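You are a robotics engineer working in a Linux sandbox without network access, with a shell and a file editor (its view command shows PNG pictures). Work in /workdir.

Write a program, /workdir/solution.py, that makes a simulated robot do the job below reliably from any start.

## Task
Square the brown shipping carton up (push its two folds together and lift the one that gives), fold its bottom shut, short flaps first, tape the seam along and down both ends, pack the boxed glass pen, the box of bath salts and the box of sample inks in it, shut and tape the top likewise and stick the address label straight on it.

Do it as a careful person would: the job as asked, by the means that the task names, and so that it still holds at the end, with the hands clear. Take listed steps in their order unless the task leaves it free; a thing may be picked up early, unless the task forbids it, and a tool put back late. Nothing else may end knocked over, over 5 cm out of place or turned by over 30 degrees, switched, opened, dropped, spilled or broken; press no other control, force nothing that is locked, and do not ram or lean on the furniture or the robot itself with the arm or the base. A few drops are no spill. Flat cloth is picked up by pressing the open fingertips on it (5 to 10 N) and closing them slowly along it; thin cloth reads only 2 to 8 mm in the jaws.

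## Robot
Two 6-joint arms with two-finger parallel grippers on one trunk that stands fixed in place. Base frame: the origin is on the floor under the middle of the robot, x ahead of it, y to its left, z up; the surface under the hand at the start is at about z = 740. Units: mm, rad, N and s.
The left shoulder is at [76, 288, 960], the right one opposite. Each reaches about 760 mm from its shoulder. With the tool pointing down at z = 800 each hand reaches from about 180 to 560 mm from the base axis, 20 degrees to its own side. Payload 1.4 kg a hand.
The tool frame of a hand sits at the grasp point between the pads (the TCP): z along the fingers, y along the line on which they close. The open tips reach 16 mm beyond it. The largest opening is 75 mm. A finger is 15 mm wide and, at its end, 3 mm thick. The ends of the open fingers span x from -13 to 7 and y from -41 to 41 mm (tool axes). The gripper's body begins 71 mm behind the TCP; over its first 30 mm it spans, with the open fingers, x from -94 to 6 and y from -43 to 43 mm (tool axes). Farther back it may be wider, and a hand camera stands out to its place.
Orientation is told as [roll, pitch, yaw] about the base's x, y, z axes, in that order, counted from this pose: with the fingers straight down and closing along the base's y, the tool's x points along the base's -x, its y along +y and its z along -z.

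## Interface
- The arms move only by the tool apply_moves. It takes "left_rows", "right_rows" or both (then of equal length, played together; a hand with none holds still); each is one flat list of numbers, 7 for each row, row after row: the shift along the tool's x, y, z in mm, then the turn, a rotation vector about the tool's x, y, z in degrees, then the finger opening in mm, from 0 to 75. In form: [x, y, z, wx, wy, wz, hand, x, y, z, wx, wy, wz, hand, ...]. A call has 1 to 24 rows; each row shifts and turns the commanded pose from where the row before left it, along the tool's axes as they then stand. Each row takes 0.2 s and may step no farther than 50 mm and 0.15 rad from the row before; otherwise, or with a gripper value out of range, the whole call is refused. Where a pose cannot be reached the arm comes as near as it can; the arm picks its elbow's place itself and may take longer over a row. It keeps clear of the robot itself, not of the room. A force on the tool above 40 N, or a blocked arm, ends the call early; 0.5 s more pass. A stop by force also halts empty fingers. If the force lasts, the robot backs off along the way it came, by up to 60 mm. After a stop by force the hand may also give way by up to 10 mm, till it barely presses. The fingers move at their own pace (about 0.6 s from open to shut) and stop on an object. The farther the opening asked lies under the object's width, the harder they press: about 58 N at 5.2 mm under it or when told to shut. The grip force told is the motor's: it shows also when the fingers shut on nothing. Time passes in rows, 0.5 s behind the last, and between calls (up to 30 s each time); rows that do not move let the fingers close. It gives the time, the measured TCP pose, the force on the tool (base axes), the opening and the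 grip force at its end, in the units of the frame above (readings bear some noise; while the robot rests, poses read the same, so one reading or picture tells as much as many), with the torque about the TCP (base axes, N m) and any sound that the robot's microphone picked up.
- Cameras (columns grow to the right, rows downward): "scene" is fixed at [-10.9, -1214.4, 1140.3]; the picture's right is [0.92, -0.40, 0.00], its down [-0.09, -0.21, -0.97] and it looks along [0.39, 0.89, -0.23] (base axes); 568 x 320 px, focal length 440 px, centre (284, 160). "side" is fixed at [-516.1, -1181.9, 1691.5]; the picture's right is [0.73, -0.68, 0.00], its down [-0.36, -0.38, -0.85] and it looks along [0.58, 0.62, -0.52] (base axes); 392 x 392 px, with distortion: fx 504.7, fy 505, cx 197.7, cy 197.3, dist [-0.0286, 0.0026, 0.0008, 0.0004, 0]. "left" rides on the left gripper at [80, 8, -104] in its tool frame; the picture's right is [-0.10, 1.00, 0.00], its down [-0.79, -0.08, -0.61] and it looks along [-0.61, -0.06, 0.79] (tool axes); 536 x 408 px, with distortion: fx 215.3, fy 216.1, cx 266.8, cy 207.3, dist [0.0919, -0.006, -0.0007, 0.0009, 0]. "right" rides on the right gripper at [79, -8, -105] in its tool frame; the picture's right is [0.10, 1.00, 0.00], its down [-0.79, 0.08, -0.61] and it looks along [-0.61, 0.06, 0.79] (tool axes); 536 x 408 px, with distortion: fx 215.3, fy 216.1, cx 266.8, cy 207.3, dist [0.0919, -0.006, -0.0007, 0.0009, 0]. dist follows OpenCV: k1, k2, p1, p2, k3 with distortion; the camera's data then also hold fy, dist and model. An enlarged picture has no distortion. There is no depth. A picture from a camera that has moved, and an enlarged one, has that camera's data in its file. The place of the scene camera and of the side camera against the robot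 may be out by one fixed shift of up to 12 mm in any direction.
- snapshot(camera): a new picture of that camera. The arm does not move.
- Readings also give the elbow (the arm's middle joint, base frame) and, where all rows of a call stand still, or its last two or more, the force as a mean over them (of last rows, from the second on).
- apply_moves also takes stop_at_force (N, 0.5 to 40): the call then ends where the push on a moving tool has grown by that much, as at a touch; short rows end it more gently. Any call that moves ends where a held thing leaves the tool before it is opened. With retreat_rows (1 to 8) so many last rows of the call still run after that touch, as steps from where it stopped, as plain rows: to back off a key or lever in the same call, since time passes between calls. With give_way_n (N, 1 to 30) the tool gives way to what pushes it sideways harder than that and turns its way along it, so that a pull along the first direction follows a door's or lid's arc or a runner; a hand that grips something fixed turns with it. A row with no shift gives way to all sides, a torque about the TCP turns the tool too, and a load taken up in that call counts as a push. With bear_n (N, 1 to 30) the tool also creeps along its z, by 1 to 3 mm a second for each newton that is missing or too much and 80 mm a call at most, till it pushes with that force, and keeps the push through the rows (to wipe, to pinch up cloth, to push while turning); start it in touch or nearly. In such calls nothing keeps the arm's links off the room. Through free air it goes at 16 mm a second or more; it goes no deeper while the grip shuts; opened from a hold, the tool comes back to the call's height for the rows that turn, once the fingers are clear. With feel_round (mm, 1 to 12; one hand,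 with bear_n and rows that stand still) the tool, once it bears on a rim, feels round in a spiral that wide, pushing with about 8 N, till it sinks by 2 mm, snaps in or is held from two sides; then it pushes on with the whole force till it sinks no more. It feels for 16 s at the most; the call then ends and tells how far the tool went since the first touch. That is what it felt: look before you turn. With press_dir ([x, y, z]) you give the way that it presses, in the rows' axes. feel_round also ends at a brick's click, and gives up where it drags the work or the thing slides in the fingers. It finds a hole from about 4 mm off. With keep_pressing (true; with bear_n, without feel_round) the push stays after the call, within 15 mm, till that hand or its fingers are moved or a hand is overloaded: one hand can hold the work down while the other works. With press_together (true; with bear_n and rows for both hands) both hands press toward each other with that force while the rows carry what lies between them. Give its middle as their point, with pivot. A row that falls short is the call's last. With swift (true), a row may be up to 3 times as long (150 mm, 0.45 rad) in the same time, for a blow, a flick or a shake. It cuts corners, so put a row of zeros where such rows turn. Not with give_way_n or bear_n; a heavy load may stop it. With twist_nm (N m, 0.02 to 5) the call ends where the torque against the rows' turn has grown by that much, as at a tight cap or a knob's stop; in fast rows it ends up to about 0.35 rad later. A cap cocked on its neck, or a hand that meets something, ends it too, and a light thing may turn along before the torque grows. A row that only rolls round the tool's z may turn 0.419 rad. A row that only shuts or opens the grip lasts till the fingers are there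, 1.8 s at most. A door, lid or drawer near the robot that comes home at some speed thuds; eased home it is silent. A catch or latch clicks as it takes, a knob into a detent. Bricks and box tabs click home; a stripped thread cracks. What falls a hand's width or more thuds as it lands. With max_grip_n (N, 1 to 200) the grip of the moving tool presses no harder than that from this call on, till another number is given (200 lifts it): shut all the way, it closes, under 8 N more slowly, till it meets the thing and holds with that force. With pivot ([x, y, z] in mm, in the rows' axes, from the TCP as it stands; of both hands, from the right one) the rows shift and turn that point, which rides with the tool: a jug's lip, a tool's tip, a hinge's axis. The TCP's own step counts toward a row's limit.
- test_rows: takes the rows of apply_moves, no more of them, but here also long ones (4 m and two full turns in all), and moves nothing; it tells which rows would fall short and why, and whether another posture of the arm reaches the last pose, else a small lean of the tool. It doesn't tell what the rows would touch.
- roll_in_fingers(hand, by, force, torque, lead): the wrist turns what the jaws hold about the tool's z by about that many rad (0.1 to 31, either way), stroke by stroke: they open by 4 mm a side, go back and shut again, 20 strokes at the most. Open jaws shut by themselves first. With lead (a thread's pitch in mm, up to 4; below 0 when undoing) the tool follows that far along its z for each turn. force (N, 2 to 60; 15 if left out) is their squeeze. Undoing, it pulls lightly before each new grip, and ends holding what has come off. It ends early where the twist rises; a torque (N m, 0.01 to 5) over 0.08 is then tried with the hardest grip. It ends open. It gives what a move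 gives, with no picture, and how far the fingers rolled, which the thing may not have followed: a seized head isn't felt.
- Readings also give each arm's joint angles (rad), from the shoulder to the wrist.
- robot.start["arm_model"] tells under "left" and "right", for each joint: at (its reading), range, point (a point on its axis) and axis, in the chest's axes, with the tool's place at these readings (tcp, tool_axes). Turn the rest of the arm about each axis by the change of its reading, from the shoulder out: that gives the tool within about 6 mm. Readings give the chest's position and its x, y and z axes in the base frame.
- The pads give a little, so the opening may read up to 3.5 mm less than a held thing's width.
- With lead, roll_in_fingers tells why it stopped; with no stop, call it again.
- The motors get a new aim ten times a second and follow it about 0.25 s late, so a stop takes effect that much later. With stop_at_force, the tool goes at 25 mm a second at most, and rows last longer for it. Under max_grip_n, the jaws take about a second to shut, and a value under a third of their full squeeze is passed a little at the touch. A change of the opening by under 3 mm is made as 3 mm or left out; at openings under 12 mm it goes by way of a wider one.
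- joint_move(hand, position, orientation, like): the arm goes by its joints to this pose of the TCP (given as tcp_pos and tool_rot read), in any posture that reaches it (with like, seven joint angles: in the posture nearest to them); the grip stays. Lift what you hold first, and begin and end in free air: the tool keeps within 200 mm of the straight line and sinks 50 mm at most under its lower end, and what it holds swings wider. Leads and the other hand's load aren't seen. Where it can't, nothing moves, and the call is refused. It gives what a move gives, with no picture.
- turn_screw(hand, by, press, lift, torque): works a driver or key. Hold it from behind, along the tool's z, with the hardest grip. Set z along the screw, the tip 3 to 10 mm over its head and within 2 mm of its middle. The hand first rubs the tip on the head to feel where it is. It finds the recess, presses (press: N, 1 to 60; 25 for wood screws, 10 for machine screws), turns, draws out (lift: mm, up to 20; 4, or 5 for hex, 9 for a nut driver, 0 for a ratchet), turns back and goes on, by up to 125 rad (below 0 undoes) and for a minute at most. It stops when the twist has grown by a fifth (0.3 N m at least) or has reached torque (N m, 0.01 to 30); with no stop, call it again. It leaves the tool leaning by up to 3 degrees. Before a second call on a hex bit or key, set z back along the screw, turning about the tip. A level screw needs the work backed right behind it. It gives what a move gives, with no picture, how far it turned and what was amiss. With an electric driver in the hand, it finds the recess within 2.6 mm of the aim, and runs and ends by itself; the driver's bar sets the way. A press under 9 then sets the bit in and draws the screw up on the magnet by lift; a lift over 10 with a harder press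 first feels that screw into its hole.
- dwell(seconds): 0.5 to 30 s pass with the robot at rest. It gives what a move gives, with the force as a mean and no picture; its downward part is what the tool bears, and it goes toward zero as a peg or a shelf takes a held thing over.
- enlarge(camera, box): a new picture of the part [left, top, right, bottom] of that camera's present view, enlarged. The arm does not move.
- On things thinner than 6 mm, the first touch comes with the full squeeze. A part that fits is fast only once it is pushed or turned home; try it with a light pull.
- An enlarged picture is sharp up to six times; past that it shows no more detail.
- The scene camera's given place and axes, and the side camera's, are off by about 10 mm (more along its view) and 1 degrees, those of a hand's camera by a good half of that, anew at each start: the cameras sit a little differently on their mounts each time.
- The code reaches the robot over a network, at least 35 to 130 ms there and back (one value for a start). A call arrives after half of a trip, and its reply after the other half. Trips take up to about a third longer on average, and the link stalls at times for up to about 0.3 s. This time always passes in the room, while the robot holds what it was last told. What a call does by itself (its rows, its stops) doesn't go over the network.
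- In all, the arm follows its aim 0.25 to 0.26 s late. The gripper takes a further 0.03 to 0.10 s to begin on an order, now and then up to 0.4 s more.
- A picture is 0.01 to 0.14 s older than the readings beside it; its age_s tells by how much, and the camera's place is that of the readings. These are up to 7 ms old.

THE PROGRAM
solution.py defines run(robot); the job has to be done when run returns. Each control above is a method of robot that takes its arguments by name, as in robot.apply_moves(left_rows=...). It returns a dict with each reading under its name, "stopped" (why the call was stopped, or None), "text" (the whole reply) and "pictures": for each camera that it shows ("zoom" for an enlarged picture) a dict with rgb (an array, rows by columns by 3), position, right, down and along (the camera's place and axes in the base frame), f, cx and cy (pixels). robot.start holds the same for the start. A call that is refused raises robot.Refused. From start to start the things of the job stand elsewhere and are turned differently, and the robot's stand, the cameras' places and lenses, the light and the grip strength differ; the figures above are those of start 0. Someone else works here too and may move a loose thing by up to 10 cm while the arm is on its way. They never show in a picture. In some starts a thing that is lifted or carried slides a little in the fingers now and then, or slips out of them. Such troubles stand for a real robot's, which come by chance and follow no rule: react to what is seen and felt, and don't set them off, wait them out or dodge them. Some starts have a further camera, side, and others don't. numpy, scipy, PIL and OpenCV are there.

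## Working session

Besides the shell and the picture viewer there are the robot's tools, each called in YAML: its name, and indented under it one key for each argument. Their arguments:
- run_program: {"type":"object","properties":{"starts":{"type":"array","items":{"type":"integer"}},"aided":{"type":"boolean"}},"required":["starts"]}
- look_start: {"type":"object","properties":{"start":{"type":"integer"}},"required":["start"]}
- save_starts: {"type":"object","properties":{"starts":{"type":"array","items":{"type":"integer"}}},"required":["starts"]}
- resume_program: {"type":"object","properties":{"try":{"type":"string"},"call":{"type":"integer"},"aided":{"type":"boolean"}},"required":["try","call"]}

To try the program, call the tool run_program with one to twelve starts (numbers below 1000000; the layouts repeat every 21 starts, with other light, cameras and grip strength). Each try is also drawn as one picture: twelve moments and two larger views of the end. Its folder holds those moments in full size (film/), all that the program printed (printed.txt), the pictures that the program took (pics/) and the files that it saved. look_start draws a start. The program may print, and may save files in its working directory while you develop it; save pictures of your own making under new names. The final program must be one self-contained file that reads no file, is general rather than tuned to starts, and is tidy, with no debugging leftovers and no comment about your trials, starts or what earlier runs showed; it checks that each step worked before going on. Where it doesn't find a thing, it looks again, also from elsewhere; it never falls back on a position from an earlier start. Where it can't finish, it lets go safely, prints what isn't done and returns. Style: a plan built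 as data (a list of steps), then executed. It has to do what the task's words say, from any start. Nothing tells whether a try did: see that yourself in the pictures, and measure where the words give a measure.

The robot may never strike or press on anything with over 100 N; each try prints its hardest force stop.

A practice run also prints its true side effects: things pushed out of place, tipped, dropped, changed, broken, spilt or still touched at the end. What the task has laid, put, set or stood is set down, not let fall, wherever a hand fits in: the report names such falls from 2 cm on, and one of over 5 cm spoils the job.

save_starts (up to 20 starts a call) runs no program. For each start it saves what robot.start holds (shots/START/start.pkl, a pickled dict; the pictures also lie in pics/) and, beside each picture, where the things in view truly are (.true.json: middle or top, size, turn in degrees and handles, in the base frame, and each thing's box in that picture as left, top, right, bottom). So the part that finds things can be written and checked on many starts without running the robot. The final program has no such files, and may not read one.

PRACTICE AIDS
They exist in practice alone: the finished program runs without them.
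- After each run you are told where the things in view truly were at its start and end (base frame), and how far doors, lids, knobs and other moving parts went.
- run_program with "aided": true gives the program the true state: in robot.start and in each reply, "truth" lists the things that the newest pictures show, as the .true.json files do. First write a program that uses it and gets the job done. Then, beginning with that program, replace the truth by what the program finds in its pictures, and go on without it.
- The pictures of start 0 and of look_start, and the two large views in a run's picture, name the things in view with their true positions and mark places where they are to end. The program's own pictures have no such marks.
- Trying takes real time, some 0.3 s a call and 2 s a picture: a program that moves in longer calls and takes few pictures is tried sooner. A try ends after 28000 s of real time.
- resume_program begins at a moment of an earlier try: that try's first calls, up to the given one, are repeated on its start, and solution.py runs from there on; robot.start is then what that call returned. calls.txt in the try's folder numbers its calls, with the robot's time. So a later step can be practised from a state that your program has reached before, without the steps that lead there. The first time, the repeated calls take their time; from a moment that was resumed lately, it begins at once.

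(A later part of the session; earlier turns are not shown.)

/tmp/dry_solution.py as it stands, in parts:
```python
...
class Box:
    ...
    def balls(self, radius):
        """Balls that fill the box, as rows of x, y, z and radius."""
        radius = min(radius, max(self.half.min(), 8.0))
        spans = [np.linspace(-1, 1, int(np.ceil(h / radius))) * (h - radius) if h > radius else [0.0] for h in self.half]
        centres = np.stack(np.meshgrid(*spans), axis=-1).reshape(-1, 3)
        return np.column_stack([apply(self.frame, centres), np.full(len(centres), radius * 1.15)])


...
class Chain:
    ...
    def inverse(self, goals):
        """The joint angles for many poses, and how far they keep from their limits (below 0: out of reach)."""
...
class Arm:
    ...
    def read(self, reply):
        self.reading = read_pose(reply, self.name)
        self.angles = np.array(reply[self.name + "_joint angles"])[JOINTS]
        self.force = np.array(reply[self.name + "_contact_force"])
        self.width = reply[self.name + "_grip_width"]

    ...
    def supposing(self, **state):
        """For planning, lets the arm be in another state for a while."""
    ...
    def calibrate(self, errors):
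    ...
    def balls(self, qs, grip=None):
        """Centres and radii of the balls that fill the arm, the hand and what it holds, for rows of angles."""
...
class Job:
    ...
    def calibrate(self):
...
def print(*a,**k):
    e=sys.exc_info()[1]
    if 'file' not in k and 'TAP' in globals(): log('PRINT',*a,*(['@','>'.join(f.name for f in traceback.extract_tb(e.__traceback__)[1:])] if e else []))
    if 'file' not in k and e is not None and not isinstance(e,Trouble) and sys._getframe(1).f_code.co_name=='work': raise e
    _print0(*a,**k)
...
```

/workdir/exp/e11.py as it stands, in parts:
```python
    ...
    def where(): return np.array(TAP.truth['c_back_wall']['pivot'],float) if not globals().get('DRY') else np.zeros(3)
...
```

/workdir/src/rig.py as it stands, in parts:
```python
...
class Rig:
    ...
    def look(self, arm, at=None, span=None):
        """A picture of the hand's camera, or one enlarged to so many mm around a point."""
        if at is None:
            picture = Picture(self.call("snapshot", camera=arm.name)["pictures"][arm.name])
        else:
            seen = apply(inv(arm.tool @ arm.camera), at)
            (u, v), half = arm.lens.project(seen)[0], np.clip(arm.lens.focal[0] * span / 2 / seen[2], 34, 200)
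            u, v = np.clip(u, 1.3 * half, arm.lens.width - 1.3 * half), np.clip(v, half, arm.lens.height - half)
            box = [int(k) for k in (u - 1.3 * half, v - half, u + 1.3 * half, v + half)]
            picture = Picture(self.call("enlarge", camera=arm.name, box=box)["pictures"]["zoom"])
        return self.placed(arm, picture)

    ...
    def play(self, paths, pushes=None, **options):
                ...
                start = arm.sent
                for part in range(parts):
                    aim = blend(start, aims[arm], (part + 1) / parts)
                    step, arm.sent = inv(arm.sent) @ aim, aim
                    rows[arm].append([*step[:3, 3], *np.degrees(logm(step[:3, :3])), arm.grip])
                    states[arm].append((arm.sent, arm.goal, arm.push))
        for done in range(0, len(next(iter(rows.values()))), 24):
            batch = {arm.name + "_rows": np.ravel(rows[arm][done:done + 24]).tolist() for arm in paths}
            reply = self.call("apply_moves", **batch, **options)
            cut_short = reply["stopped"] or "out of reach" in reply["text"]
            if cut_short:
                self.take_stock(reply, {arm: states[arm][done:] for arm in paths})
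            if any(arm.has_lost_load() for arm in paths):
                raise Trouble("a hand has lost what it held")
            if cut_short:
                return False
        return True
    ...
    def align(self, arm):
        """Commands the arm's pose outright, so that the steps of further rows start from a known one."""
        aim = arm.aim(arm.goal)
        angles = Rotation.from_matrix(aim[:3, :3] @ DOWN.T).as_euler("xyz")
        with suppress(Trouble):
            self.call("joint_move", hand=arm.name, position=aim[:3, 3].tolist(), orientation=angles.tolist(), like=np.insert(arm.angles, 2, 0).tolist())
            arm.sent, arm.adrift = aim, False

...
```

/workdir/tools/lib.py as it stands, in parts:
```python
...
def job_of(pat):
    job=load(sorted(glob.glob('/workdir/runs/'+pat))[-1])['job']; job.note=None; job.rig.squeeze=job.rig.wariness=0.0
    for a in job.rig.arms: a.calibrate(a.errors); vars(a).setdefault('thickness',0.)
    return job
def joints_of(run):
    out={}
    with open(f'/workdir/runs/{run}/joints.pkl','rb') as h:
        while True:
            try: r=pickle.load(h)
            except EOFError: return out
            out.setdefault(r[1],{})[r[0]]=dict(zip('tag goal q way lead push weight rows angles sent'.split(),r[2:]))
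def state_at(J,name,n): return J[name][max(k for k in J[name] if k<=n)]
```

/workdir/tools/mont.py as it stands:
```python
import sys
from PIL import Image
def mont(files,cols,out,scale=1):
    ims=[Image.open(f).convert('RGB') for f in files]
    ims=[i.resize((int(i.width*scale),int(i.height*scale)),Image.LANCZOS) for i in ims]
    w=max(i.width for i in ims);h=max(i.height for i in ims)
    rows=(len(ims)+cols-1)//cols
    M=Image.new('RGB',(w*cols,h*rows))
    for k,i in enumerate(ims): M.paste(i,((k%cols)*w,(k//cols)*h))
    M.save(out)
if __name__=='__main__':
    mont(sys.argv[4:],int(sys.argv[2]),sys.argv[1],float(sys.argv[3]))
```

```bash
cd /workdir && sed -n '80,140p' dev/harness.py; awk '$1>=974 && $1<=977' runs/097_start103/trace.txt | cut -c1-400; grep -H "other arm" runs/*/log.txt | sed 's/.log.txt//;s/runs.//' | sed 's/out of reach, approached as far as the arm can//' | cut -c1-170; cat tools/lib.py
```

```text
    ws = [(v.get('n', 0), v['now'] if 'back' not in k else 180 - v['now']) for k, v in parts.items() if k.endswith('wall')]
    c = Carton(np.eye(4), max(ws)[1] if ws else 2.0)
    for (w, e) in c.flaps:
        k = f"c_{w}_{'top' if e > 0 else 'bottom'}"
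        if k in parts: c.flaps[w, e] = parts[k]['now']
    P = c.panels(); A, B = [], []
    for k, v in fresh.items():
        _, w, kind = k.split('_')
        if kind == 'wall': A.append(P[w].frame[:3, 3]); B.append(v['centre'])
        else:
            e = 1 if kind == 'top' else -1
            A += [P[w, e].frame[:3, 3], c.flap(w, e)[:3, 3]]; B += [v['centre'], v['pivot']]
    A, B = np.array(A), np.array(B, float); r = Rotation.align_vectors(B - B.mean(0), A - A.mean(0))[0].as_matrix()
    c.frame = pose(B.mean(0) - r @ A.mean(0), r); c.misfit = np.abs(apply(c.frame, A) - B).max(); c.frame = G @ c.frame
    return c
def describe(c):
    f = c.frame
    return f"at {f[:3,3]} x {f[:3,0].round(2).tolist()} z {f[:3,2].round(2).tolist()} corner {c.corner:.1f} bot(f,r,b,l) {np.array([c.flaps[w,-1] for w in WALLS])} top {np.array([c.flaps[w,1] for w in WALLS])}"
WHY=[False]; _plan=Rig.plan
def _plan_why(self,arm,layers,costs=0.0,links=None,touched=None,others=None,room=5.0,**scene):
    w=_plan(self,arm,layers,costs,links,touched,others,room,**scene)
    if w is None and WHY[0]:
        layers=np.asarray(layers); cs=np.broadcast_to(costs,layers.shape[:2]); out=[]
        for k,l in enumerate(layers):
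            qs,sl=arm.chain.inverse(l); ok=(sl>0)&np.isfinite(cs[k])
            if not ok.any(): out.append(f'{k}:reach({np.degrees(sl[np.isfinite(cs[k])].max()):.0f})'); continue
            kw=dict(other=None if others is None else others[k],touched=touched[k] if touched else (),**scene); f=self.clearance(arm,qs[ok],**kw)
            if f.max()<room:
                q=qs[ok][f.argmax()]; names=[n for n in list(self.obstacles)+['table','arm'] if self.clearance(arm,q,**{**kw,'ignore':(*kw.get('ignore',()),n)})[0]>f.max()+1e-6]
                if self.clearance(arm,q,**{**kw,'touched':()})[0]>f.max()+1e-6: names.append('touched')
                out.append(f'{k}:{f.max():.0f}{names or "body"}')
        (print if WHY[0]=='print' else log)('  no plan',arm.name,len(layers),'layers:',' '.join(out) or 'no chain')
    return w
Rig.plan=_plan_why

_call0=Rig.call; TRACE=[]
def _call_traced(self,name,**k):
    t0=time.time(); r=_call0(self,name,**k)
    if 'TAP' in globals() and not globals().get('DRY'):
        fr=[f.name for f in traceback.extract_stack()[:-1] if f.filename.endswith('solution.py') and f.name not in('play','run','call')]
        with open('trace.txt','a') as h:
            print(TAP.n,f"{r.get('time',0):.0f}s +{time.time()-t0:.1f}",'>'.join(fr[-3:]),*[f"| {a.name[0]} {apply(a.tool,TIP).round().astype(int)} e{apply(a.tool,TIP)-apply(a.target,TIP)} {gap(a.tool,a.target)[1]:.1f}d L{np.degrees(np.abs(a.lead).max()):.1f} F{a.force.round().astype(int)} w{a.width:.0f}" for a in self.arms if a.name+'_rows' in k or k.get('camera')==a.name],r['stopped'] or '',file=h)
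        with open('joints.pkl','ab') as h:
            for a in self.arms:
                if a.name+'_rows' in k: pickle.dump((TAP.n,a.name,'>'.join(fr[-3:]),a.goal,a.q,a.way,a.lead,a.push,a.weight,len(k[a.name+'_rows'])//7,a.angles,a.sent),h)
    return r
Rig.call=_call_traced
_look0=Rig.look; LOOKS=[]
def _look_saved(self,arm,*a,**k):
    p=_look0(self,arm,*a,**k)
    if 'TAP' in globals() and not globals().get('DRY'):
        fr=[f.name for f in traceback.extract_stack()[:-1] if f.filename.endswith('solution.py') and f.name not in('run','watch','<listcomp>')]
        p.n=TAP.n; p.tag='>'.join(fr[-3:]); p.truth={k:v for k,v in TAP.truth.items() if v['n']==TAP.n}; os.makedirs('looks',exist_ok=True); a,p.arm=p.arm,p.arm.name; dump(p,f'looks/{TAP.n:04d}.pkl'); p.arm=a; LOOKS.append(TAP.n)
    return p
Rig.look=_look_saved
974 1593s +1.0 settle><lambda>>_ | l [ 446 -104  882] e[-1.7  1.1 -1.6] 0.3d L0.2 F[11 -7  0] w0 
975 1595s +2.9 straight><lambda>>_ | l [ 442 -102  852] e[-6.1  3.8 -5.9] 2.0d L0.1 F[ 2 -2 18] w0 
976 1596s +1.5 straight><lambda>>_ | r [312  34 993] e[-5.1 12.3 -0.9] 5.5d L0.0 F[-1 -1  0] w22 
977 1598s +1.9 recover><lambda>>_ 
076_start7:392 659s   >>  ['left hand : row 6 (row 6: the arm would meet the other arm; short by 20.0 mm and 0.0 rad)']
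076_start7:809 1287s   >>  ['right hand : row 2 (row 2: the arm would meet the other arm; short by 6.0 mm and 0.017 rad)']
084_start32:475 817s   >>  ['left hand : row 3 (row 3: the arm would meet the other arm; short by 24.0 mm and 0.07 rad)']
084_start32:477 819s   >>  ['left hand : row 1 (row 1: the arm would meet the other arm; short by 35.0 mm and 0.105 rad)']
084_start32:478 820s   >>  ['left hand : row 1 (row 1: the arm would meet the other arm; short by 32.0 mm and 0.087 rad)']
085_start19:783 1360s   >>  ['right hand : row 22 (row 22: the arm would meet the other arm; short by 7.0 mm and 0.017 rad)']
085_start19:786 1364s   >>  ['right hand : row 2 (row 2: the arm would meet the other arm; short by 7.0 mm and 0.0 rad)']
085_start19:789 1367s   >>  ['right hand : row 2 (row 2: the arm would meet the other arm; short by 9.0 mm and 0.0 rad)']
085_start19:799 1378s   >>  ['right hand : row 2 (row 2: the arm would meet the other arm; short by 19.0 mm and 0.0 rad)']
085_start19:802 1381s   >>  ['right hand : row 2 (row 2: the arm would meet the other arm; short by 20.0 mm and 0.0 rad)']
085_start19:805 1384s   >>  ['right hand : row 2 (row 2: the arm would meet the other arm; short by 19.0 mm and 0.0 rad)']
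085_start19:816 1397s   >>  ['right hand : row 4 (row 4: the arm would meet the other arm; short by 21.0 mm and 0.0 rad)']
085_start19:819 1400s   >>  ['right hand : row 2 (row 2: the arm would meet the other arm; short by 18.0 mm and 0.0 rad)']
085_start19:822 1403s   >>  ['right hand : row 2 (row 2: the arm would meet the other arm; short by 15.0 mm and 0.0 rad)']
085_start19:833 1416s   >>  ['right hand : row 4 (row 4: the arm would meet the other arm; short by 17.0 mm and 0.0 rad)']
085_start19:836 1419s   >>  ['right hand : row 2 (row 2: the arm would meet the other arm; short by 16.0 mm and 0.0 rad)']
085_start19:839 1422s   >>  ['right hand : row 2 (row 2: the arm would meet the other arm; short by 14.0 mm and 0.0 rad)']
085_start19:850 1435s   >>  ['right hand : row 4 (row 4: the arm would meet the other arm; short by 16.0 mm and 0.0 rad)']
085_start19:853 1438s   >>  ['right hand : row 2 (row 2: the arm would meet the other arm; short by 14.0 mm and 0.0 rad)']
085_start19:856 1441s   >>  ['right hand : row 2 (row 2: the arm would meet the other arm; short by 12.0 mm and 0.0 rad)']
087_start30:461 792s   >>  ['right hand : row 1 (row 1: the arm would meet the other arm; short by 5.0 mm and 0.0 rad)']
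097_start103:976 1596s   >>  ['right hand : row 2 (row 2: the arm would meet the other arm; short by 3.0 mm and 0.0 rad)']
097_start103:1060 1723s   >>  ['right hand : row 2 (row 2: the arm would meet the other arm; short by 8.0 mm and 0.017 rad)']
097_start103:1141 1837s   >>  ['right hand : row 1 (row 1: the arm would meet the other arm; short by 3.0 mm and 0.0 rad)']
import pickle,sys,glob,json,os
for _f in open('/workdir/src/ORDER').read().split(): exec(compile(open('/workdir/src/'+_f).read(),_f,'exec'))
exec(open('/workdir/dev/harness.py').read())
class FakeRobot:
    class Refused(Exception): pass
    def __init__(s,n): s.start=pickle.load(open(f'/workdir/shots/{n}/start.pkl','rb'))
def truth_of(n):
    return {SHORT(t['name']):t for f in glob.glob(f'/workdir/shots/{n}/pics/*.true.json') for t in json.load(open(f))['things']}
def carton_of(t):
    if 'c' in t: return flat(*t['c']['centre'][:2],t['c']['yaw'])
    w=t.get('c_back_wall') or t['c_right_wall']; yaw=heading(-np.array(w['axis']))-90
    T=flat(*w['pivot'][:2],yaw); return T@pose([-265 if 'c_back_wall' in t else -115,0,0])
_J=Job; exec(open('/workdir/exp/common.py').read()); Job=_J
def job_of(pat):
    job=load(sorted(glob.glob('/workdir/runs/'+pat))[-1])['job']; job.note=None; job.rig.squeeze=job.rig.wariness=0.0
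    for a in job.rig.arms: a.calibrate(a.errors); vars(a).setdefault('thickness',0.)
    return job
def joints_of(run):
    out={}
    with open(f'/workdir/runs/{run}/joints.pkl','rb') as h:
        while True:
            try: r=pickle.load(h)
            except EOFError: return out
            out.setdefault(r[1],{})[r[0]]=dict(zip('tag goal q way lead push weight rows angles sent'.split(),r[2:]))
def state_at(J,name,n): return J[name][max(k for k in J[name] if k<=n)]
```

```bash
cd /workdir && cat > tools/guard.py <<'E'
exec(open('/workdir/tools/lib.py').read())
def cmd_q(arm,sent,like):
    q,_=arm.motors.inverse(sent); return q[0]
def raw_balls(arm,q,grip):
    with arm.supposing(held=np.zeros((0,4))):
        e=arm.errors; g=arm.goal; arm.calibrate(np.zeros_like(e)); c,r=arm.balls(q,grip); arm.calibrate(e); arm.goal=g
    return c[0],r
if __name__=='__main__':
  for run,ns in (('097_start103',[976,1060,1141]),('087_start30',[461]),('085_start19',[783,786,799,816,850]),('084_start32',[475,477,478])):
    job=job_of(run+'/ck_*_s10.pkl'); J=joints_of(run); L,R=job.rig.arms
    for n in ns:
        s={a:state_at(J,a.name,n) for a in (L,R)}
        w={}
        for l in open(f'/workdir/runs/{run}/trace.txt'):
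            if int(l.split()[0])>n: break
            for m in re.finditer(r'\| ([lr]) .*? w(\d+)',l): w[m[1]]=float(m[2])
        B={a:raw_balls(a,cmd_q(a,s[a]['sent'],0),w[a.name[0]]) for a in (L,R)}
        (cl,rl),(cr,rr)=B[L],B[R]
        D=np.linalg.norm(cl[:,None]-cr,axis=2); d=D-rl[:,None]-rr
        f=lambda r:np.where(np.arange(len(r))<15,np.minimum(r,42)+11,r+2)
        g=D-f(rl)[:,None]-f(rr)
        top=[np.unravel_index(k,g.shape) for k in np.argsort(g,axis=None)[:4]]
        print(run,n,w,[(int(i),int(j),round(D[i,j]),round(g[i,j])) for i,j in top])
E
python3 tools/guard.py
```

```text
097_start103 976 {'l': 0.0, 'r': 22.0} [(4, 29, 89, 22), (8, 54, 84, 29), (8, 56, 86, 31), (7, 50, 91, 31)]
097_start103 1060 {'l': 0.0, 'r': 22.0} [(4, 29, 85, 18), (8, 54, 81, 26), (8, 56, 84, 29), (7, 50, 90, 30)]
097_start103 1141 {'l': 0.0, 'r': 22.0} [(4, 29, 88, 21), (8, 54, 82, 27), (8, 56, 85, 30), (7, 50, 90, 30)]
087_start30 461 {'l': 0.0, 'r': 22.0} [(8, 54, 75, 20), (4, 29, 89, 22), (8, 56, 77, 22), (7, 50, 83, 23)]
085_start19 783 {'l': 72.0, 'r': 75.0} [(50, 13, 50, -8), (52, 13, 50, -8), (54, 13, 50, -7), (56, 13, 50, -7)]
085_start19 786 {'l': 72.0, 'r': 75.0} [(50, 13, 50, -8), (52, 13, 50, -8), (54, 13, 50, -7), (56, 13, 50, -7)]
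085_start19 799 {'l': 72.0, 'r': 75.0} [(50, 13, 45, -13), (52, 13, 46, -12), (48, 13, 48, -11), (46, 13, 48, -11)]
085_start19 816 {'l': 72.0, 'r': 75.0} [(50, 13, 45, -13), (52, 13, 46, -12), (48, 13, 48, -11), (46, 13, 48, -11)]
085_start19 850 {'l': 72.0, 'r': 75.0} [(50, 13, 45, -13), (52, 13, 46, -12), (48, 13, 48, -11), (46, 13, 48, -11)]
084_start32 475 {'l': 44.0, 'r': 22.0} [(30, 35, 31, 3), (30, 23, 39, 5), (30, 39, 36, 8), (30, 33, 40, 12)]
084_start32 477 {'l': 44.0, 'r': 22.0} [(13, 29, 53, -12), (13, 17, 61, -10), (13, 31, 57, -8), (13, 20, 71, 0)]
084_start32 478 {'l': 44.0, 'r': 22.0} [(30, 39, 53, 25), (13, 29, 90, 25), (30, 35, 54, 26), (13, 17, 98, 27)]
```

```bash
cd /workdir && sed -n '1,262p' src/handling.py
```

```text
# ----------------------------------------------------------------------------------------------------------------------
# Handling the carton with the fingertips
# ----------------------------------------------------------------------------------------------------------------------


def downward_turns(count, rolls):
    """Orientations of a tool, spread evenly from straight down to a little above level."""
    k = np.arange(count) + 0.5
    heights, bearings = -1 + 1.15 * k / count, k * np.pi * (3 - np.sqrt(5))
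    ways = np.column_stack([np.sqrt(1 - heights ** 2) * np.cos(bearings), np.sqrt(1 - heights ** 2) * np.sin(bearings), heights])
    return np.array([axes(way, Z) @ rot(Z, roll) for way in ways for roll in np.arange(rolls) * 360 / rolls])


COARSE_TURNS, FINE_TURNS = downward_turns(90, 16), downward_turns(220, 16)
RISE = 20                                                         # how far over their middles the upright carton's walls are clamped
STEEPEST = 13                                                     # fingertips that point down farther slide on an upright wall
LEVEL_TURNS = np.array([axes(rot(Z, swing) @ rot(X, -pitch) @ Y, Z) @ rot(Z, roll)
                        for pitch in (8, STEEPEST) for swing in range(-44, 17, 4) for roll in range(0, 360, 20)])
TABLE_TOP = Box(pose(), [0, -2000, 0], [2000, 2000, TABLE])


def touching(point, normal, turns):
    """For each orientation, the tool's pose with which the fingertips touch a surface at this point."""
    depth = (-(normal @ turns) @ TIP_CORNERS.T).max(axis=-1)
    return poses_of(point + depth[..., None] * normal - turns @ TIP, turns)


def fingertip_layers(points, normals, lean, weight=1.0, turns=FINE_TURNS, steady=True, sliding=0.0):
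    """The poses with which closed fingertips may touch each of these points, leaning by so much at most, and their costs.

    A steady hand keeps its orientation. Sliding is the cost of a pose in which the fingertips slide on upright card."""
    leans = np.degrees(np.arccos(-normals @ turns[:, :, 2].T))
    allowed = leans < lean
    useful = allowed.all(axis=0) if steady else allowed.any(axis=0)
    slides = (normals[:, 2:] < 0.65) & (-turns[:, 2, 2] > np.sin(np.radians(STEEPEST)))
    return dict(layers=[touching(point, normal, turns[useful]) for point, normal in zip(points, normals)],
                costs=np.where(allowed, weight * (leans / 60) ** 2 + sliding * slides, np.inf)[:, useful], links=steady or None)


def paired_turns(rolls, leans):
    """Orientations with which both open fingertips touch a face that looks along y, and which may follow which."""
    turns = np.array([rot(Y, roll) @ axes(-Y, X) @ rot(Y, lean) for roll in rolls for lean in leans])
    roll, lean = np.divmod(np.arange(len(turns)), len(leans))
    return turns, (roll[:, None] == roll) & (np.abs(lean[:, None] - lean) <= 2), np.tile(leans, len(rolls))


Carry = namedtuple("Carry", "ways grips pushes end")
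Bend = namedtuple("Bend", "ways bed phases")
Press = namedtuple("Press", "ways stages tracks pushes braces", defaults=[{}])
Fold = namedtuple("Fold", "press wall_of angles")
Creasing = namedtuple("Creasing", "last place radii moments")
Touch = namedtuple("Touch", "tip tilt force opening", defaults=[0 * Z, 0])
Hold = namedtuple("Hold", "corner left right")
Phase = namedtuple("Phase", "holds settle wait", defaults=[False, 0])

DRAGS = [(lean, [x, y, 9], [190, -y, 12.5]) for lean in (30, 40) for x, y in ((-40, 0), (-80, 0), (-80, -40), (-80, 40))]
SET = 0.6                                                         # the share of a bend that a crease keeps
CREASINGS = {SHORT_WALLS: Creasing(148, 0, ([0, 90, 148], [62, 56, 38]), ([17, 60, 90, 150], [350, 370, 260, 170])),
             LONG_WALLS: Creasing(90, -20, ([0, 90], [60, 54]), ([14, 25, 55, 70, 90], [350, 430, 430, 340, 260]))}


def row_at(rows, place):
    """What lies at a place between rows."""
    k = min(int(place), len(rows) - 2)
    return (k + 1 - place) * np.array(rows[k]) + (place - k) * np.array(rows[k + 1])


def inward_and_up(normal):
    """The direction into a surface, and the part of the upward one that lies in it."""
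    normal = unit(normal)
    return np.array([-normal, Z - normal[2] * normal])


def stroke(creasing, start):
    """Rows of a flap's angle, the fingertips' distance from its crease and their force, for folding it on from an angle."""
    angles = np.linspace(start, creasing.last, 2 + int((creasing.last - start) / 18))
    radii, moments = np.interp(angles, *creasing.radii), np.interp(angles, *creasing.moments)
    return np.column_stack([angles, radii, moments * np.minimum((angles - start) / (15 + 0.4 * start), 1) / radii])


def at_folds(corner, share=1.0, left_off=(0, 0, 0), right_off=(0, 0, 0)):
    """The left fingertips on the table at the left fold, and the right ones pushing the right fold toward them."""
    sine, cosine, beyond = np.sin(np.radians(corner)), np.cos(np.radians(corner)), max(corner - 90, 0)
    fold = np.array([LENGTH / 2 + WIDTH * cosine + BOARD * sine + 5 - beyond / 15, 0, WIDTH * sine - 3.2 + beyond / 10])
    force = share * np.interp(corner, [5, 8, 12, 20, 30, 45, 60, 90], [24, 22, 19, 14, 10, 7, 5, 4])
    push, down = force * unit(fold + LENGTH / 2 * X), (2 + 0.15 * force) * (not np.any(left_off))
    return Hold(corner, Touch(np.add([-117, 0, 1], left_off), np.interp(corner, [60, 100], [45, 57]), push * [1, 1, 0] - down * Z),
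                Touch(fold + right_off, np.interp(corner, [0, 30, 80, 110], [0, -10, -10, 8]), -push))


def astride(corner, along=0.0, down=0.0, right_off=(0, 0, 0), left_off=(0, 0, 0), opening=32):
    """The right fingers astride the raised fold, one on the upper wall and one on the right wall; the left ones at the left fold."""
    tilt, slope = np.interp(corner, [104, 136], [-30, -10]), np.radians(max(corner, 60))
    half = rot(Y, -tilt) @ X * opening / 2
    fold = LENGTH / 2 * X + rot(Y, -corner) @ X * WIDTH + BOARD * np.array([1 / np.tan(slope / 2), 0, 2])
    on_wall = fold + 2 * half[2] * np.array([1 / np.tan(slope), 0, 1])
    return Hold(corner, at_folds(max(corner, 100), 0.7, left_off).left,
                Touch(on_wall - half + right_off, tilt, np.array([-along, 0, -down]), opening))


ASIDE = (-115, 0, 170)


def raising(corner):
    """The phases that push the two folds together until the walls lean past upright, and let them spring back."""
    def beyond(*angles):
        return [at_folds(max(angle, corner)) for angle in angles]
    return [Phase([at_folds(corner, 0, (-18, 0, 40), (15, 0, 48)), at_folds(corner, 0, (-7, 0, 0.5), (10, 0, 0))], settle=True),
            Phase([at_folds(corner, 0)] + beyond(2, 5, 8, 13)),
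            Phase(beyond(19, 24, 30, 42, 54)),
            Phase(beyond(66, 78, 90, 100, 108, 116), wait=12),
            Phase([at_folds(104, 0), at_folds(90, 0), at_folds(76, 0), at_folds(62, 0, (-12, 0, 3), (12, 0, 0)),
                   at_folds(62, 0, (-24, 0, 45), (17, 0, 50))])]


def overbending(corner, wait=15):
    """The phases that take the walls from their resting angle to their stop, from where they spring back square."""
    return [Phase([astride(corner, right_off=(12, 0, 34)), astride(corner, right_off=(11, 0, 6))], settle=True),
            Phase([astride(corner, 0, 1, (9, 0, 0)), astride(corner, 1, 1.5), astride((corner + 90) / 2, 3, 2.5), astride(90, 3.5, 3),
                   astride(102, 3.5, 4), astride(114, 1, 7.5)]),
            Phase([astride(114, 0.5, 7.5, left_off=off) for off in ((-26, 0, 10), (-62, 0, 60), ASIDE)]),
            Phase([astride(angle, 0, 7, left_off=ASIDE) for angle in (121, 128, 136)], wait=wait),
            Phase([astride(angle, 0, down, (4, 0, 0), ASIDE) for angle, down in ((125, 4), (114, 3), (102, 2), (90, 1))]
                  + [astride(90, 0, 0, off, ASIDE) for off in ((10, 0, 6), (14, 0, 36))])]


class Handling:
    """What the two hands do with the carton."""

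    def __init__(self, rig):
        self.rig, self.carton, self.guesses, self.bent = rig, None, [], []

    def place_carton(self, carton):
        self.carton = carton
        self.rig.obstacles["carton"] = carton.boxes()

    def expect(self, carton, *alternatives, bent=()):
        """Notes what the carton should be like after the next action, what else it may be like, and which flaps are bent."""
        self.guesses, self.bent = [carton, self.carton, *alternatives], bent

    def has_room(self, stages, margin=3.0):
        """Whether the carton keeps clear of all other things in these stages."""
        outlines = [np.vstack([box.skeleton() for box in stage.boxes()]) for stage in stages]
        points = np.vstack(outlines + [outline * [1, 1, 0] + Z * (TABLE + height)
                                       for outline, stage in zip(outlines, stages) if stage.corner < 100 for height in (15, 74)])
        return all(box.distance(points).min() > margin - self.rig.squeeze for box in self.rig.besides("carton"))

    def go_to(self, ways, grips=None):
        """Takes the hands through free air to where their ways begin."""
        self.rig.fingers(grips or dict.fromkeys(ways, 0))
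        self.rig.gather({arm: way.qs[0] for arm, way in ways.items()})
        self.rig.settle(*ways, within=1.2)
        self.note("arrived")

    def plan_touches(self, tracks, stages, leans, away=((20, 0), (20, 0)), **limits):
        """Ways for the closed fingertips along rows of points and normals, leaning by so much at most.

        They begin and end away from the surface: off it and above it by the first of these pairs, and by the others in turn."""
        rows = [0, *range(len(stages)), *[-1] * (len(away) - 1)]
        offs, heights = np.array([away[0], *[(0, 0)] * len(stages), *away[1:]]).T
        wishes, touched = {}, [[TABLE_TOP, *stages[row].boxes()] for row in rows]
        for arm, track in tracks.items():
            points, normals = np.array(track)[rows].swapaxes(0, 1)
            points = points + offs[:, None] * normals + np.outer(heights, Z)
            lean = np.broadcast_to(leans[arm], len(stages))[rows, None]
            wishes[arm] = dict(**fingertip_layers(points, normals, lean, **limits), grip=0, ignore=("carton", "table"), room=4, touched=touched)
        return self.rig.plan_both(wishes)

    def plan_slide(self, carton, goal):
        """How two fingertips drag the flat carton to another site, or None."""
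        stages = [carton] + [carton.copy(frame) for frame in line([carton.frame, goal.frame], 40, 8)]
        for lean, *spots in DRAGS if self.has_room(stages[2:] + stages[-1:]) else ():
            tracks = {arm: np.array([apply(bed_of(stage), spot) for stage in stages]) for arm, spot in zip(self.rig.arms, spots)}
            ways = self.plan_touches({arm: [(point, Z) for point in track] for arm, track in tracks.items()}, stages, dict.fromkeys(tracks, lean))
            if ways:
                return Carry(ways, None, {arm: unit(track[-1] - track[0] + 1e-6) for arm, track in tracks.items()}, stages[-1])
        return None

    def slide(self, plan):
        rig, ways = self.rig, plan.ways
        self.expect(plan.end)
        self.go_to(ways)
        rig.straight({arm: way.poses[[1, 1]] for arm, way in ways.items()}, {arm: [0 * Z, -5 * Z] for arm in ways}, rows=3)
        rig.straight({arm: way.poses[2:-1] for arm, way in ways.items()}, {arm: 1.7 * plan.pushes[arm] - 5 * Z for arm in ways}, step=10)
        self.place_carton(plan.end)
        rig.straight({arm: way.poses[-2:] for arm, way in ways.items()}, rows=3)

    def plan_bending(self, carton, phases):
        """How both hands' closed fingertips go through the holds of these phases on the lying carton, or None."""
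        def hand(touch, pitch):
            turned = bed[:3, :3] @ rot(X, pitch) @ axes(rot(Y, -touch.tilt) @ -Z, -Y)
            return pose(apply(bed, touch.tip) - turned @ TIP, turned)
        bed, holds, pitches = bed_of(carton), [hold for phase in phases for hold in phase.holds], np.arange(-24, 49, 12)
        stages = [lying_carton(bed, hold.corner) for hold in holds]
        ways = self.has_room(stages[::2]) and self.rig.plan_both({
            arm: dict(layers=[[hand(getattr(hold, arm.name), pitch) for pitch in pitches] for hold in holds], costs=(pitches / 40) ** 2,
                      links=np.abs(pitches[:, None] - pitches) <= 12, grip=getattr(holds[0], arm.name).opening, ignore=("carton", "table"), room=2,
                      touched=[[TABLE_TOP, *stage.boxes()] for stage in stages])
            for arm in self.rig.arms})
        return Bend(ways, bed, phases) if ways else None

    def bend(self, plan):
        """Takes the fingertips through the phases, and checks that the carton keeps up with them."""
        rig, (ways, bed, phases), done = self.rig, plan, 0
        self.expect(*(lying_carton(bed, corner) for corner in (phases[-1].holds[-1].corner + 3, 78, 48, 32, 16)))
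        self.go_to(ways, {arm: getattr(phases[0].holds[0], arm.name).opening for arm in ways})
        for phase in phases:
            part, done = slice(done, done + len(phase.holds)), done + len(phase.holds)
            thrusts = {arm: [bed[:3, :3] @ getattr(hold, arm.name).force for hold in phase.holds] for arm in ways}
            rig.straight({arm: way.poses[part] for arm, way in ways.items()}, thrusts, rows=4)
            self.place_carton(lying_carton(bed, phase.holds[-1].corner))
            self.note("bent", phase.holds[-1].corner)
            if phase.settle:
                rig.settle(rig.right, within=0.6)
            if max(gap(arm.tool, arm.target)[0] for arm in ways) > 28:
                raise Trouble("the fingertips have slipped off the carton")
            if phase.wait:
                rig.call("dwell", seconds=phase.wait)

    def plan_tumble(self, carton, goal):
        """How the hands lift the carton between its short walls, turn it about its long axis and set it down, or None.

        The left hand's open fingertips turn it; it pivots on the closed fingertips of the right."""
        rig = self.rig
        frames = [carton.copy(frame).rested().frame for frame in line([carton.frame, goal.frame], 70, 15)]
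        frames = [carton.frame] * 2 + [shifted(frame, 20 * Z) for frame in [carton.frame] + frames] + frames[-1:] * 2
        stages = [carton.copy(frame) for frame in frames]
        spot = np.array([0, BOARD / 2, RISE * (TOP in (carton.up, goal.up))])
        faces = {arm: np.array([stage.wall(carton.short_wall(arm.side)) for stage in stages]) @ pose(spot) for arm in rig.arms}
        for face in faces.values():
            face[[0, -1]] = face[[0, -1]] @ pose(22 * Y)
        turns, links, leans = paired_turns(np.arange(0, 360, 15), np.arange(-21, 29, 7))
        drives = faces[rig.left][:, None] @ touching(0 * Y, Y, turns)
        on_wall = spot[2] + 41 * np.abs(turns[:, 2, 1]) < HEIGHT / 2 - 10
        costs = np.where(on_wall & (-drives[..., 2, 2] <= np.sin(np.radians(STEEPEST))), (leans / 25) ** 2, np.inf)
        pivots = fingertip_layers(faces[rig.right][:, :3, 3], faces[rig.right][:, :3, 1], 36, 3, LEVEL_TURNS)
        scene = dict(ignore=("carton",), touched=[stage.boxes() for stage in stages])
        ways = self.has_room(stages[2:-1]) and rig.plan_both({rig.left: dict(layers=drives, costs=costs, links=links, grip=75, **scene),
                                                              rig.right: dict(**pivots, grip=0, **scene)})
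        pushes = {arm: -face[:, :3, 1] for arm, face in faces.items()}
        return Carry(ways, {rig.left: 75, rig.right: 0}, pushes, stages[-1]) if ways else None

    def tumble(self, plan, force=9.0):
        rig, (ways, grips, pushes, end) = self.rig, plan
        self.expect(end, self.carton.at(end.site))
        self.go_to(ways, grips)
        rig.straight({arm: shifted(way.poses[1], 2 * pushes[arm][1]) for arm, way in ways.items()}, rows=5)
        rig.straight({arm: way.poses[1] for arm, way in ways.items()}, {arm: force * pushes[arm][1] for arm in ways}, rows=4)
        self.note("clamped")
        rig.straight({arm: way.poses[2:-1] for arm, way in ways.items()}, {arm: force * pushes[arm][2:-1] for arm in ways}, step=12, degrees=3)
        self.note("carried")
        self.place_carton(end)
        rig.straight({arm: way.poses[-2:] for arm, way in ways.items()}, rows=4)

    def bear(self, plan, places, extras, share=1.0):
        """Takes the fingertips to places on their ways, counted in stages, with a share of their pushes and of some extra ones."""
        goals, forces = {}, {}
        for arm, place in places.items():
            k, poses = min(int(place), len(plan.stages) - 2), plan.ways[arm].poses
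            goals[arm] = blend(poses[k + 1], poses[k + 2], place - k)
            forces[arm] = share * (row_at(plan.pushes[arm], place) + extras[arm] @ inward_and_up(row_at(plan.tracks[arm], place)[1]))
        self.rig.straight(goals, forces, rows=2)
```

```bash
cd /workdir && cat src/carton.py | sed -n 4,100p; python3 tools/mont.py /tmp/m.png 3 0.6 runs/096_start82/film/0[5-9]*.png runs/096_start82/film/10*.png; awk '$1>=50 && $1<=200' runs/096_start82/calls.txt | sed 's/apply_moves/m/;s/ s / /;s/snapshot/S/;s/joint_move/J/' | tr '\n' ';'
```

```text
LENGTH, WIDTH, HEIGHT, FLAP, BOARD = 230.0, 150.0, 111.0, 76.0, 3.5
WALLS = ("front", "right", "back", "left")
SHORT_WALLS, LONG_WALLS = ("left", "right"), ("front", "back")
TOP, SIDE, BOTTOM = 1, 0, -1


class Carton:
    """The carton's frame lies in its middle, x toward its right wall and z toward its top.

    The corner angle is 0 when it is flat and 90 when it is square; a flap's angle is 0 in line with its wall
    and 90 when it is shut."""

    def __init__(self, frame, corner=90.0, flaps=None):
        self.frame, self.corner = frame, corner
        self.flaps = dict(flaps or {(wall, end): 0.0 for wall in WALLS for end in (TOP, BOTTOM)})

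    def copy(self, frame=None, corner=None):
        return Carton(self.frame if frame is None else frame, self.corner if corner is None else corner, self.flaps)

    @property
    def up(self):
        """What is uppermost: its top, a side or its bottom."""
        return int(round(self.frame[2, 2]))

    @property
    def site(self):
        """Where its middle is, and how far its length is turned from the robot's right."""
        return np.array([*self.frame[:2, 3], wrap(heading(self.frame[:, 0]) + 90)])

    def at(self, site, up=None):
        """The same carton at another site, or with another part uppermost."""
        up = self.up if up is None else up
        return self.copy(flat(*site) @ pose(r=axes(up * Z if up else X, -Y))).rested()

    def folded(self, walls, end, angle):
        """The same carton with the flaps of these walls at an angle."""
        return Carton(self.frame, self.corner, {**self.flaps, **{(wall, end): angle for wall in walls}})

    def wall(self, name):
        """The frame in the middle of a wall's board, with y pointing out of the carton and z toward its top."""
        across = rot(Z, -self.corner)[:, 0]
        middle, turned = {"front": (-across * WIDTH / 2, 0), "right": (X * LENGTH / 2, -self.corner),
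                          "back": (across * WIDTH / 2, 180), "left": (-X * LENGTH / 2, 180 - self.corner)}[name]
        return self.frame @ pose(middle, rot(Z, turned)) @ pose(Y * BOARD / 2)

    def flap(self, name, end, angle=None):
        """The frame in the middle of a flap's crease, with y on its outer side and z toward its free edge."""
        angle = self.flaps[name, end] if angle is None else angle
        height = HEIGHT / 2 - (BOARD if name in SHORT_WALLS else 0)
        return self.wall(name) @ pose(Z * end * height, np.diag([end, 1.0, end]) @ rot(X, angle))

    def short_wall(self, side):
        """The short wall on the robot's left (1) or right (-1)."""
        return max(SHORT_WALLS, key=lambda name: side * self.wall(name)[1, 3])

    def long_wall(self, side):
        """The long wall that is farther from the robot (1) or nearer (-1)."""
        return max(LONG_WALLS, key=lambda name: side * self.wall(name)[0, 3])

    def panels(self):
        """A box for each wall and flap."""
        boxes = {}
        for name in WALLS:
            half = np.array([WIDTH, BOARD, HEIGHT - 2 * BOARD] if name in SHORT_WALLS else [LENGTH, BOARD, HEIGHT]) / 2
            boxes[name] = Box(self.wall(name), -half, half)
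            for end in (TOP, BOTTOM):
                boxes[name, end] = Box(self.flap(name, end), [3 - half[0], -BOARD / 2, 0], [half[0] - 3, BOARD / 2, FLAP])
        return boxes

    def boxes(self):
        return list(self.panels().values())

    def corners(self):
        return np.vstack([box.corners() for box in self.boxes()])

    def rested(self):
        """The same carton, lowered or raised on to the table."""
        return self.copy(shifted(self.frame, Z * (TABLE - self.corners()[:, 2].min())))


def lying_carton(bed, corner):
    """The carton on its front wall, whose middle is at a frame on the table, with its x along the frame's."""
    across = WIDTH / 2 * rot(Y, -corner)[:, 0]
    return Carton(bed @ pose(across + BOARD * Z, axes(Y, X)), corner)


def bed_of(carton):
    """The frame on the table under the middle of the lying carton's front wall."""
    return flat(*apply(carton.frame, rot(Z, -carton.corner)[:, 0] * -WIDTH / 2)[:2], carton.site[2] - 90)


def seam_of(carton):
    """The frame in the middle of the standing carton's upper face, with x along the seam to the robot's right."""
    return flat(*carton.site[:2], carton.site[2] - 90, carton.frame[2, 3] + (HEIGHT + BOARD) / 2)
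50 103.2 S;51 135.2 m;52 136.0 J;53 137.2 m;54 140.5 m;55 141.3 m;56 141.4 S;57 142.7 m;58 143.5 m;59 144.3 m;60 144.4 S;61 145.7 m;62 146.5 m;63 146.7 S;64 148.2 m;65 149.2 m;66 150.0 m;67 150.9 m;68 154.1 m;69 155.3 m;70 155.4 S;71 157.0 m;72 162.5 m;73 163.5 m;74 164.3 J;75 164.4 S;76 165.9 m;77 167.5 dwell;78 168.3 J;79 169.4 m;80 170.3 J;81 171.3 m;82 176.7 m;83 176.8 S;84 178.3 m;85 179.7 m;86 180.9 m;87 182.3 m;88 182.4 S;89 185.3 m;90 186.1 m;91 187.0 m;92 187.1 S;93 188.6 m;94 189.4 m;95 190.4 m;96 193.7 m;97 194.9 m;98 195.0 S;99 196.7 m;100 202.3 m;101 203.1 J;102 204.2 m;103 205.4 m;104 206.2 J;105 206.3 S;106 208.0 m;107 209.6 dwell;108 210.4 J;109 211.5 m;110 212.3 J;111 213.3 m;112 219.0 m;113 219.2 S;114 220.7 m;115 221.5 m;116 222.9 m;117 224.2 m;118 225.6 m;119 225.7 S;120 228.6 m;121 229.4 m;122 229.5 S;123 231.0 m;124 231.8 m;125 232.8 m;126 233.6 m;127 234.4 m;128 235.3 m;129 238.5 m;130 239.7 m;131 239.8 S;132 241.5 m;133 246.9 m;134 247.7 m;135 248.5 J;136 248.6 S;137 250.1 m;138 251.7 dwell;139 252.5 J;140 253.5 m;141 254.3 J;142 255.4 m;143 260.9 m;144 261.1 S;145 262.6 m;146 263.4 m;147 264.9 m;148 266.1 m;149 267.8 m;150 267.9 S;151 270.9 m;152 271.7 m;153 271.8 S;154 273.3 m;155 274.3 m;156 275.1 m;157 275.9 m;158 279.2 m;159 280.4 m;160 280.5 S;161 282.1 m;162 287.6 m;163 288.4 m;164 289.2 J;165 289.3 S;166 290.8 m;167 292.4 dwell;168 293.3 J;169 294.3 m;170 295.1 J;171 296.1 m;172 301.6 m;173 302.5 m;174 302.6 S;175 304.0 m;176 305.5 m;177 306.7 m;178 308.1 m;179 308.2 S;180 311.1 m;181 312.0 m;182 312.1 S;183 313.6 m;184 314.4 m;185 315.4 m;186 316.3 m;187 319.8 m;188 321.0 m;189 321.1 S;190 322.8 m;191 328.2 m;192 329.0 m;193 329.9 J;194 331.3 m;195 332.8 m;196 334.3 m;197 335.5 m;198 337.1 m;199 337.2 S;200 340.2 m;
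```

```bash
cd /workdir && cat > solution.py <<'E'
def run(robot):
    s = robot.start
    print(s["stopped"]); print(s["text"][:1100])
E
sed -n 4,200p src/carrying.py
```

```text
HOVER = 60 * Z


def load_of(thing, grasp):
    return dict(held=moved(inv(grasp), thing.balls()), middle=inv(grasp)[:3, 3], weight=thing.weight, thickness=thing.width)


class Carrying:
    """Takes things and sets them down."""

    def __init__(self, rig, sight):
        self.rig, self.sight, self.loads, self.lost = rig, sight, {}, []

    def rate(self, arm, thing, frames, grasps, spare=16):
        """For each frame of the thing and each grasp, how awkward it is to take it there or to set it down."""
        tools = np.reshape(frames, (-1, 1, 4, 4)) @ np.reshape(grasps, (-1, 4, 4))
        costs, other = np.zeros(tools.shape[:2]), self.rig.other(arm)
        scene = dict(ignore=(thing.name, "table", "arm"), grip=min(thing.width + spare, 75), touched=[TABLE_TOP, other.hand_box(PARKED[other.name], 12)])
        for above in (0 * Z, HOVER):
            qs, slack = arm.chain.inverse(pose(above) @ tools)
            free = np.full(len(qs), -1.0)
            if (slack > 0).any():
                free[slack > 0] = self.rig.clearance(arm, qs[slack > 0], **scene)
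            costs += np.where(free > 2, 60 * np.maximum(0.3 - slack, 0) ** 2 + 0.01 * np.maximum(25 - free, 0) ** 2, np.inf).reshape(costs.shape)
        return costs

    def room_at(self, thing, frames):
        """For frames of a thing, how far it would be from all others; below 0 where it would not lie safely on the table."""
        balls, frames = thing.balls(), np.array(frames)
        centres = balls[:, :3] @ frames[:, :3, :3].transpose(0, 2, 1) + frames[:, None, :3, 3]
        room = np.min([(box.distance(centres) - balls[:, 3]).min(axis=1) for box in self.rig.besides(thing.name) + TRUNK], axis=0)
        return np.where(self.sight.on_table(frames[:, :3, 3], 40) & (self.sight.on_table(centres, 5).mean(axis=1) > 0.75), room, -50)

    def plan_move(self, arm, thing, grasps, grasp_costs, spots, spot_costs):
        """The best grasp with which to take the thing to one of these spots, and that spot; or None."""
        here = self.rate(arm, thing, thing.frame, grasps)[0] + grasp_costs
        usable = np.argsort(here)[:min(np.isfinite(here).sum(), 16)]
        room, spots = self.room_at(thing, spots), np.array(spots)
        spot_costs = np.where(room > 10, spot_costs + 0.005 * np.maximum(45 - room, 0) ** 2, np.inf)
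        free = np.argsort(spot_costs)[:min(np.isfinite(spot_costs).sum(), 600)]
        if not len(usable) or not len(free):
            return None
        costs = self.rate(arm, thing, spots[free], np.array(grasps)[usable]) + here[usable] + spot_costs[free, None]
        spot, grasp = np.unravel_index(costs.argmin(), costs.shape)
        return (grasps[usable[grasp]], spots[free[spot]]) if np.isfinite(costs.min()) else None

    def hover(self, arm, thing, grasp):
        """Takes the open hand over the thing, and follows it till two looks agree on where it lies."""
        rig = self.rig
        for _ in range(5):
            spare = first((spare if np.isfinite(self.rate(arm, thing, thing.frame, grasp, spare)) else None for spare in (34, 24, 16)),
                          f"the {thing.name} no longer lies as the grasp needs it")
            rig.fingers({arm: min(thing.width + spare, 75)})
            rig.travel(arm, pose(HOVER) @ thing.frame @ grasp)
            rig.settle(arm)
            if self.sight.relook(arm, thing):
                return
        raise Trouble(f"the {thing.name} does not stay where it is seen")

    def take(self, arm, thing, grasp):
        rig = self.rig
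        rig.park(rig.other(arm))
        self.hover(arm, thing, grasp)
        at, opening = thing.frame @ grasp, arm.grip
        thing.home = thing.frame if thing.home is None else thing.home
        rig.straight({arm: [shifted(at, 0.7 * HOVER), shifted(at, 12 * Z)]}, step=15)
        if rig.settle(arm):
            rig.straight({arm: at}, rows=2)
            rig.settle(arm, within=1.5)
            rig.fingers({arm: 0}, max_grip_n=thing.squeeze)
        if arm.grip or not -5 < arm.width + 1 - thing.width < 5 + 25 * abs(at[2, 1]):
            rig.fingers({arm: opening}, max_grip_n=200)
            rig.straight({arm: shifted(at, HOVER)})
            self.sight.relook(arm, thing)
            raise Trouble(f"the hand has missed the {thing.name}")
        self.hold(arm, thing, inv(thing.frame) @ arm.tool)
        thing.seen_grasp = None
        thing.seen_grasp = self.sight.grasp_of(arm, thing)
        rig.straight({arm: shifted(at, HOVER)}, step=12)

    def hold(self, arm, thing, grasp):
        self.loads[arm], thing.grasp = thing, grasp
        self.rig.obstacles.pop(thing.name, None)
        vars(arm).update(load_of(thing, grasp))

    def regard(self, arm):
        """Looks whether the load has slid in the fingers, and tells so."""
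        thing = self.loads[arm]
        seen = None if thing.seen_grasp is None else self.sight.grasp_of(arm, thing)
        if seen is None or np.less(gap(seen, thing.seen_grasp), (2.5, 1.5)).all():
            return False
        self.hold(arm, thing, thing.grasp @ inv(thing.seen_grasp) @ seen)
        thing.seen_grasp = seen
        return True

    def let_go(self, arm, spare):
        arm.unload()
        arm.relax()
        self.rig.fingers({arm: min(self.loads.pop(arm).width + spare, 75)}, max_grip_n=200)

    def set_down(self, arm, frame):
        rig, thing = self.rig, self.loads[arm]
        rig.travel(arm, pose(HOVER) @ frame @ thing.grasp)
        self.regard(arm)
        at = frame @ thing.grasp
        rig.straight({arm: [shifted(at, 0.8 * HOVER), shifted(at, 8 * Z)]}, step=15)
        rig.settle(arm)
        rig.straight({arm: at}, {arm: -(thing.weight + 1) * Z}, rows=4, at=arm.middle)
        self.let_go(arm, 20)
        self.sight.place(thing, frame)
        rig.straight({arm: shifted(at, HOVER)}, step=15)
        self.sight.relook(arm, thing)

    def move(self, arm, thing, *choices):
        """Takes a thing to one of many spots, and tells whether it can. The choices are the arguments of plan_move."""
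        plan = self.plan_move(arm, thing, *choices)
        if plan:
            self.take(arm, thing, plan[0])
            self.set_down(arm, plan[1])
        return bool(plan)

    def plan_drag(self, arm, thing, grasps, grasp_costs):
        """The way of the fingertips that drag a box by its top to where the hand can take it, or None."""
        shifts = np.mgrid[-150:61:30, -120:121:30, 0:1].reshape(3, -1).T
        frames = np.array([shifted(thing.frame, shift) for shift in shifts])
        costs = (self.rate(arm, thing, frames, grasps, 34) + grasp_costs).min(axis=1) + np.linalg.norm(shifts, axis=1) / 20
        for k in np.argsort(costs)[:np.isfinite(costs).sum()]:
            stages = [thing.frame, *line([thing.frame, frames[k]])]
            room, tops = self.room_at(thing, stages), [apply(stage, thing.size / 2 * Z) for stage in stages]
            points = np.array([tops[0] + 25 * Z, *tops, tops[-1] + 25 * Z])
            way = room.min() >= min(room[0], 3) and self.rig.plan(arm, **fingertip_layers(points, np.tile(Z, (len(points), 1)), 40),
                                                                  grip=0, ignore=(thing.name, "arm"), room=3)
            if way:
                return way
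        return None

    def drag(self, arm, thing, grasps, grasp_costs):
        rig = self.rig
        rig.park(rig.other(arm))
        self.sight.inspect(arm, thing)
        way = first([self.plan_drag(arm, thing, grasps, grasp_costs)], f"the hand cannot get at the {thing.name}")
        shift = way.poses[-1, :3, 3] - way.poses[0, :3, 3]
        rig.fingers({arm: 0})
        rig.travel(arm, way.qs[0])
        rig.settle(arm)
        rig.straight({arm: way.poses[[1, 1]]}, {arm: [0 * Z, -4 * Z]}, rows=3)
        rig.straight({arm: way.poses[2:-1]}, {arm: 2 * unit(shift + 1e-6) - 4 * Z}, step=8)
        self.sight.place(thing, shifted(thing.frame, shift))
        rig.straight({arm: way.poses[-2:]}, rows=3)
        self.sight.inspect(arm, thing)

    def recover(self):
        """Backs the hands off. Sets down what they hold where they took it, and finds what has slipped out of them."""
        rig = self.rig
        rig.call("dwell", seconds=1)
        for arm, thing in list(self.loads.items()):
            if arm.has_lost_load():
                self.let_go(arm, 75)
                self.lost.append(thing)
                thing.frame = thing.lying(*arm.tool[:2, 3], 0)
        for arm in rig.arms:
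            rig.withdraw(arm)
        for arm, thing in list(self.loads.items()):
            self.set_down(arm, thing.frame)
        while self.lost:
            self.sight.search(self.lost[0])
            self.lost.pop(0)
```

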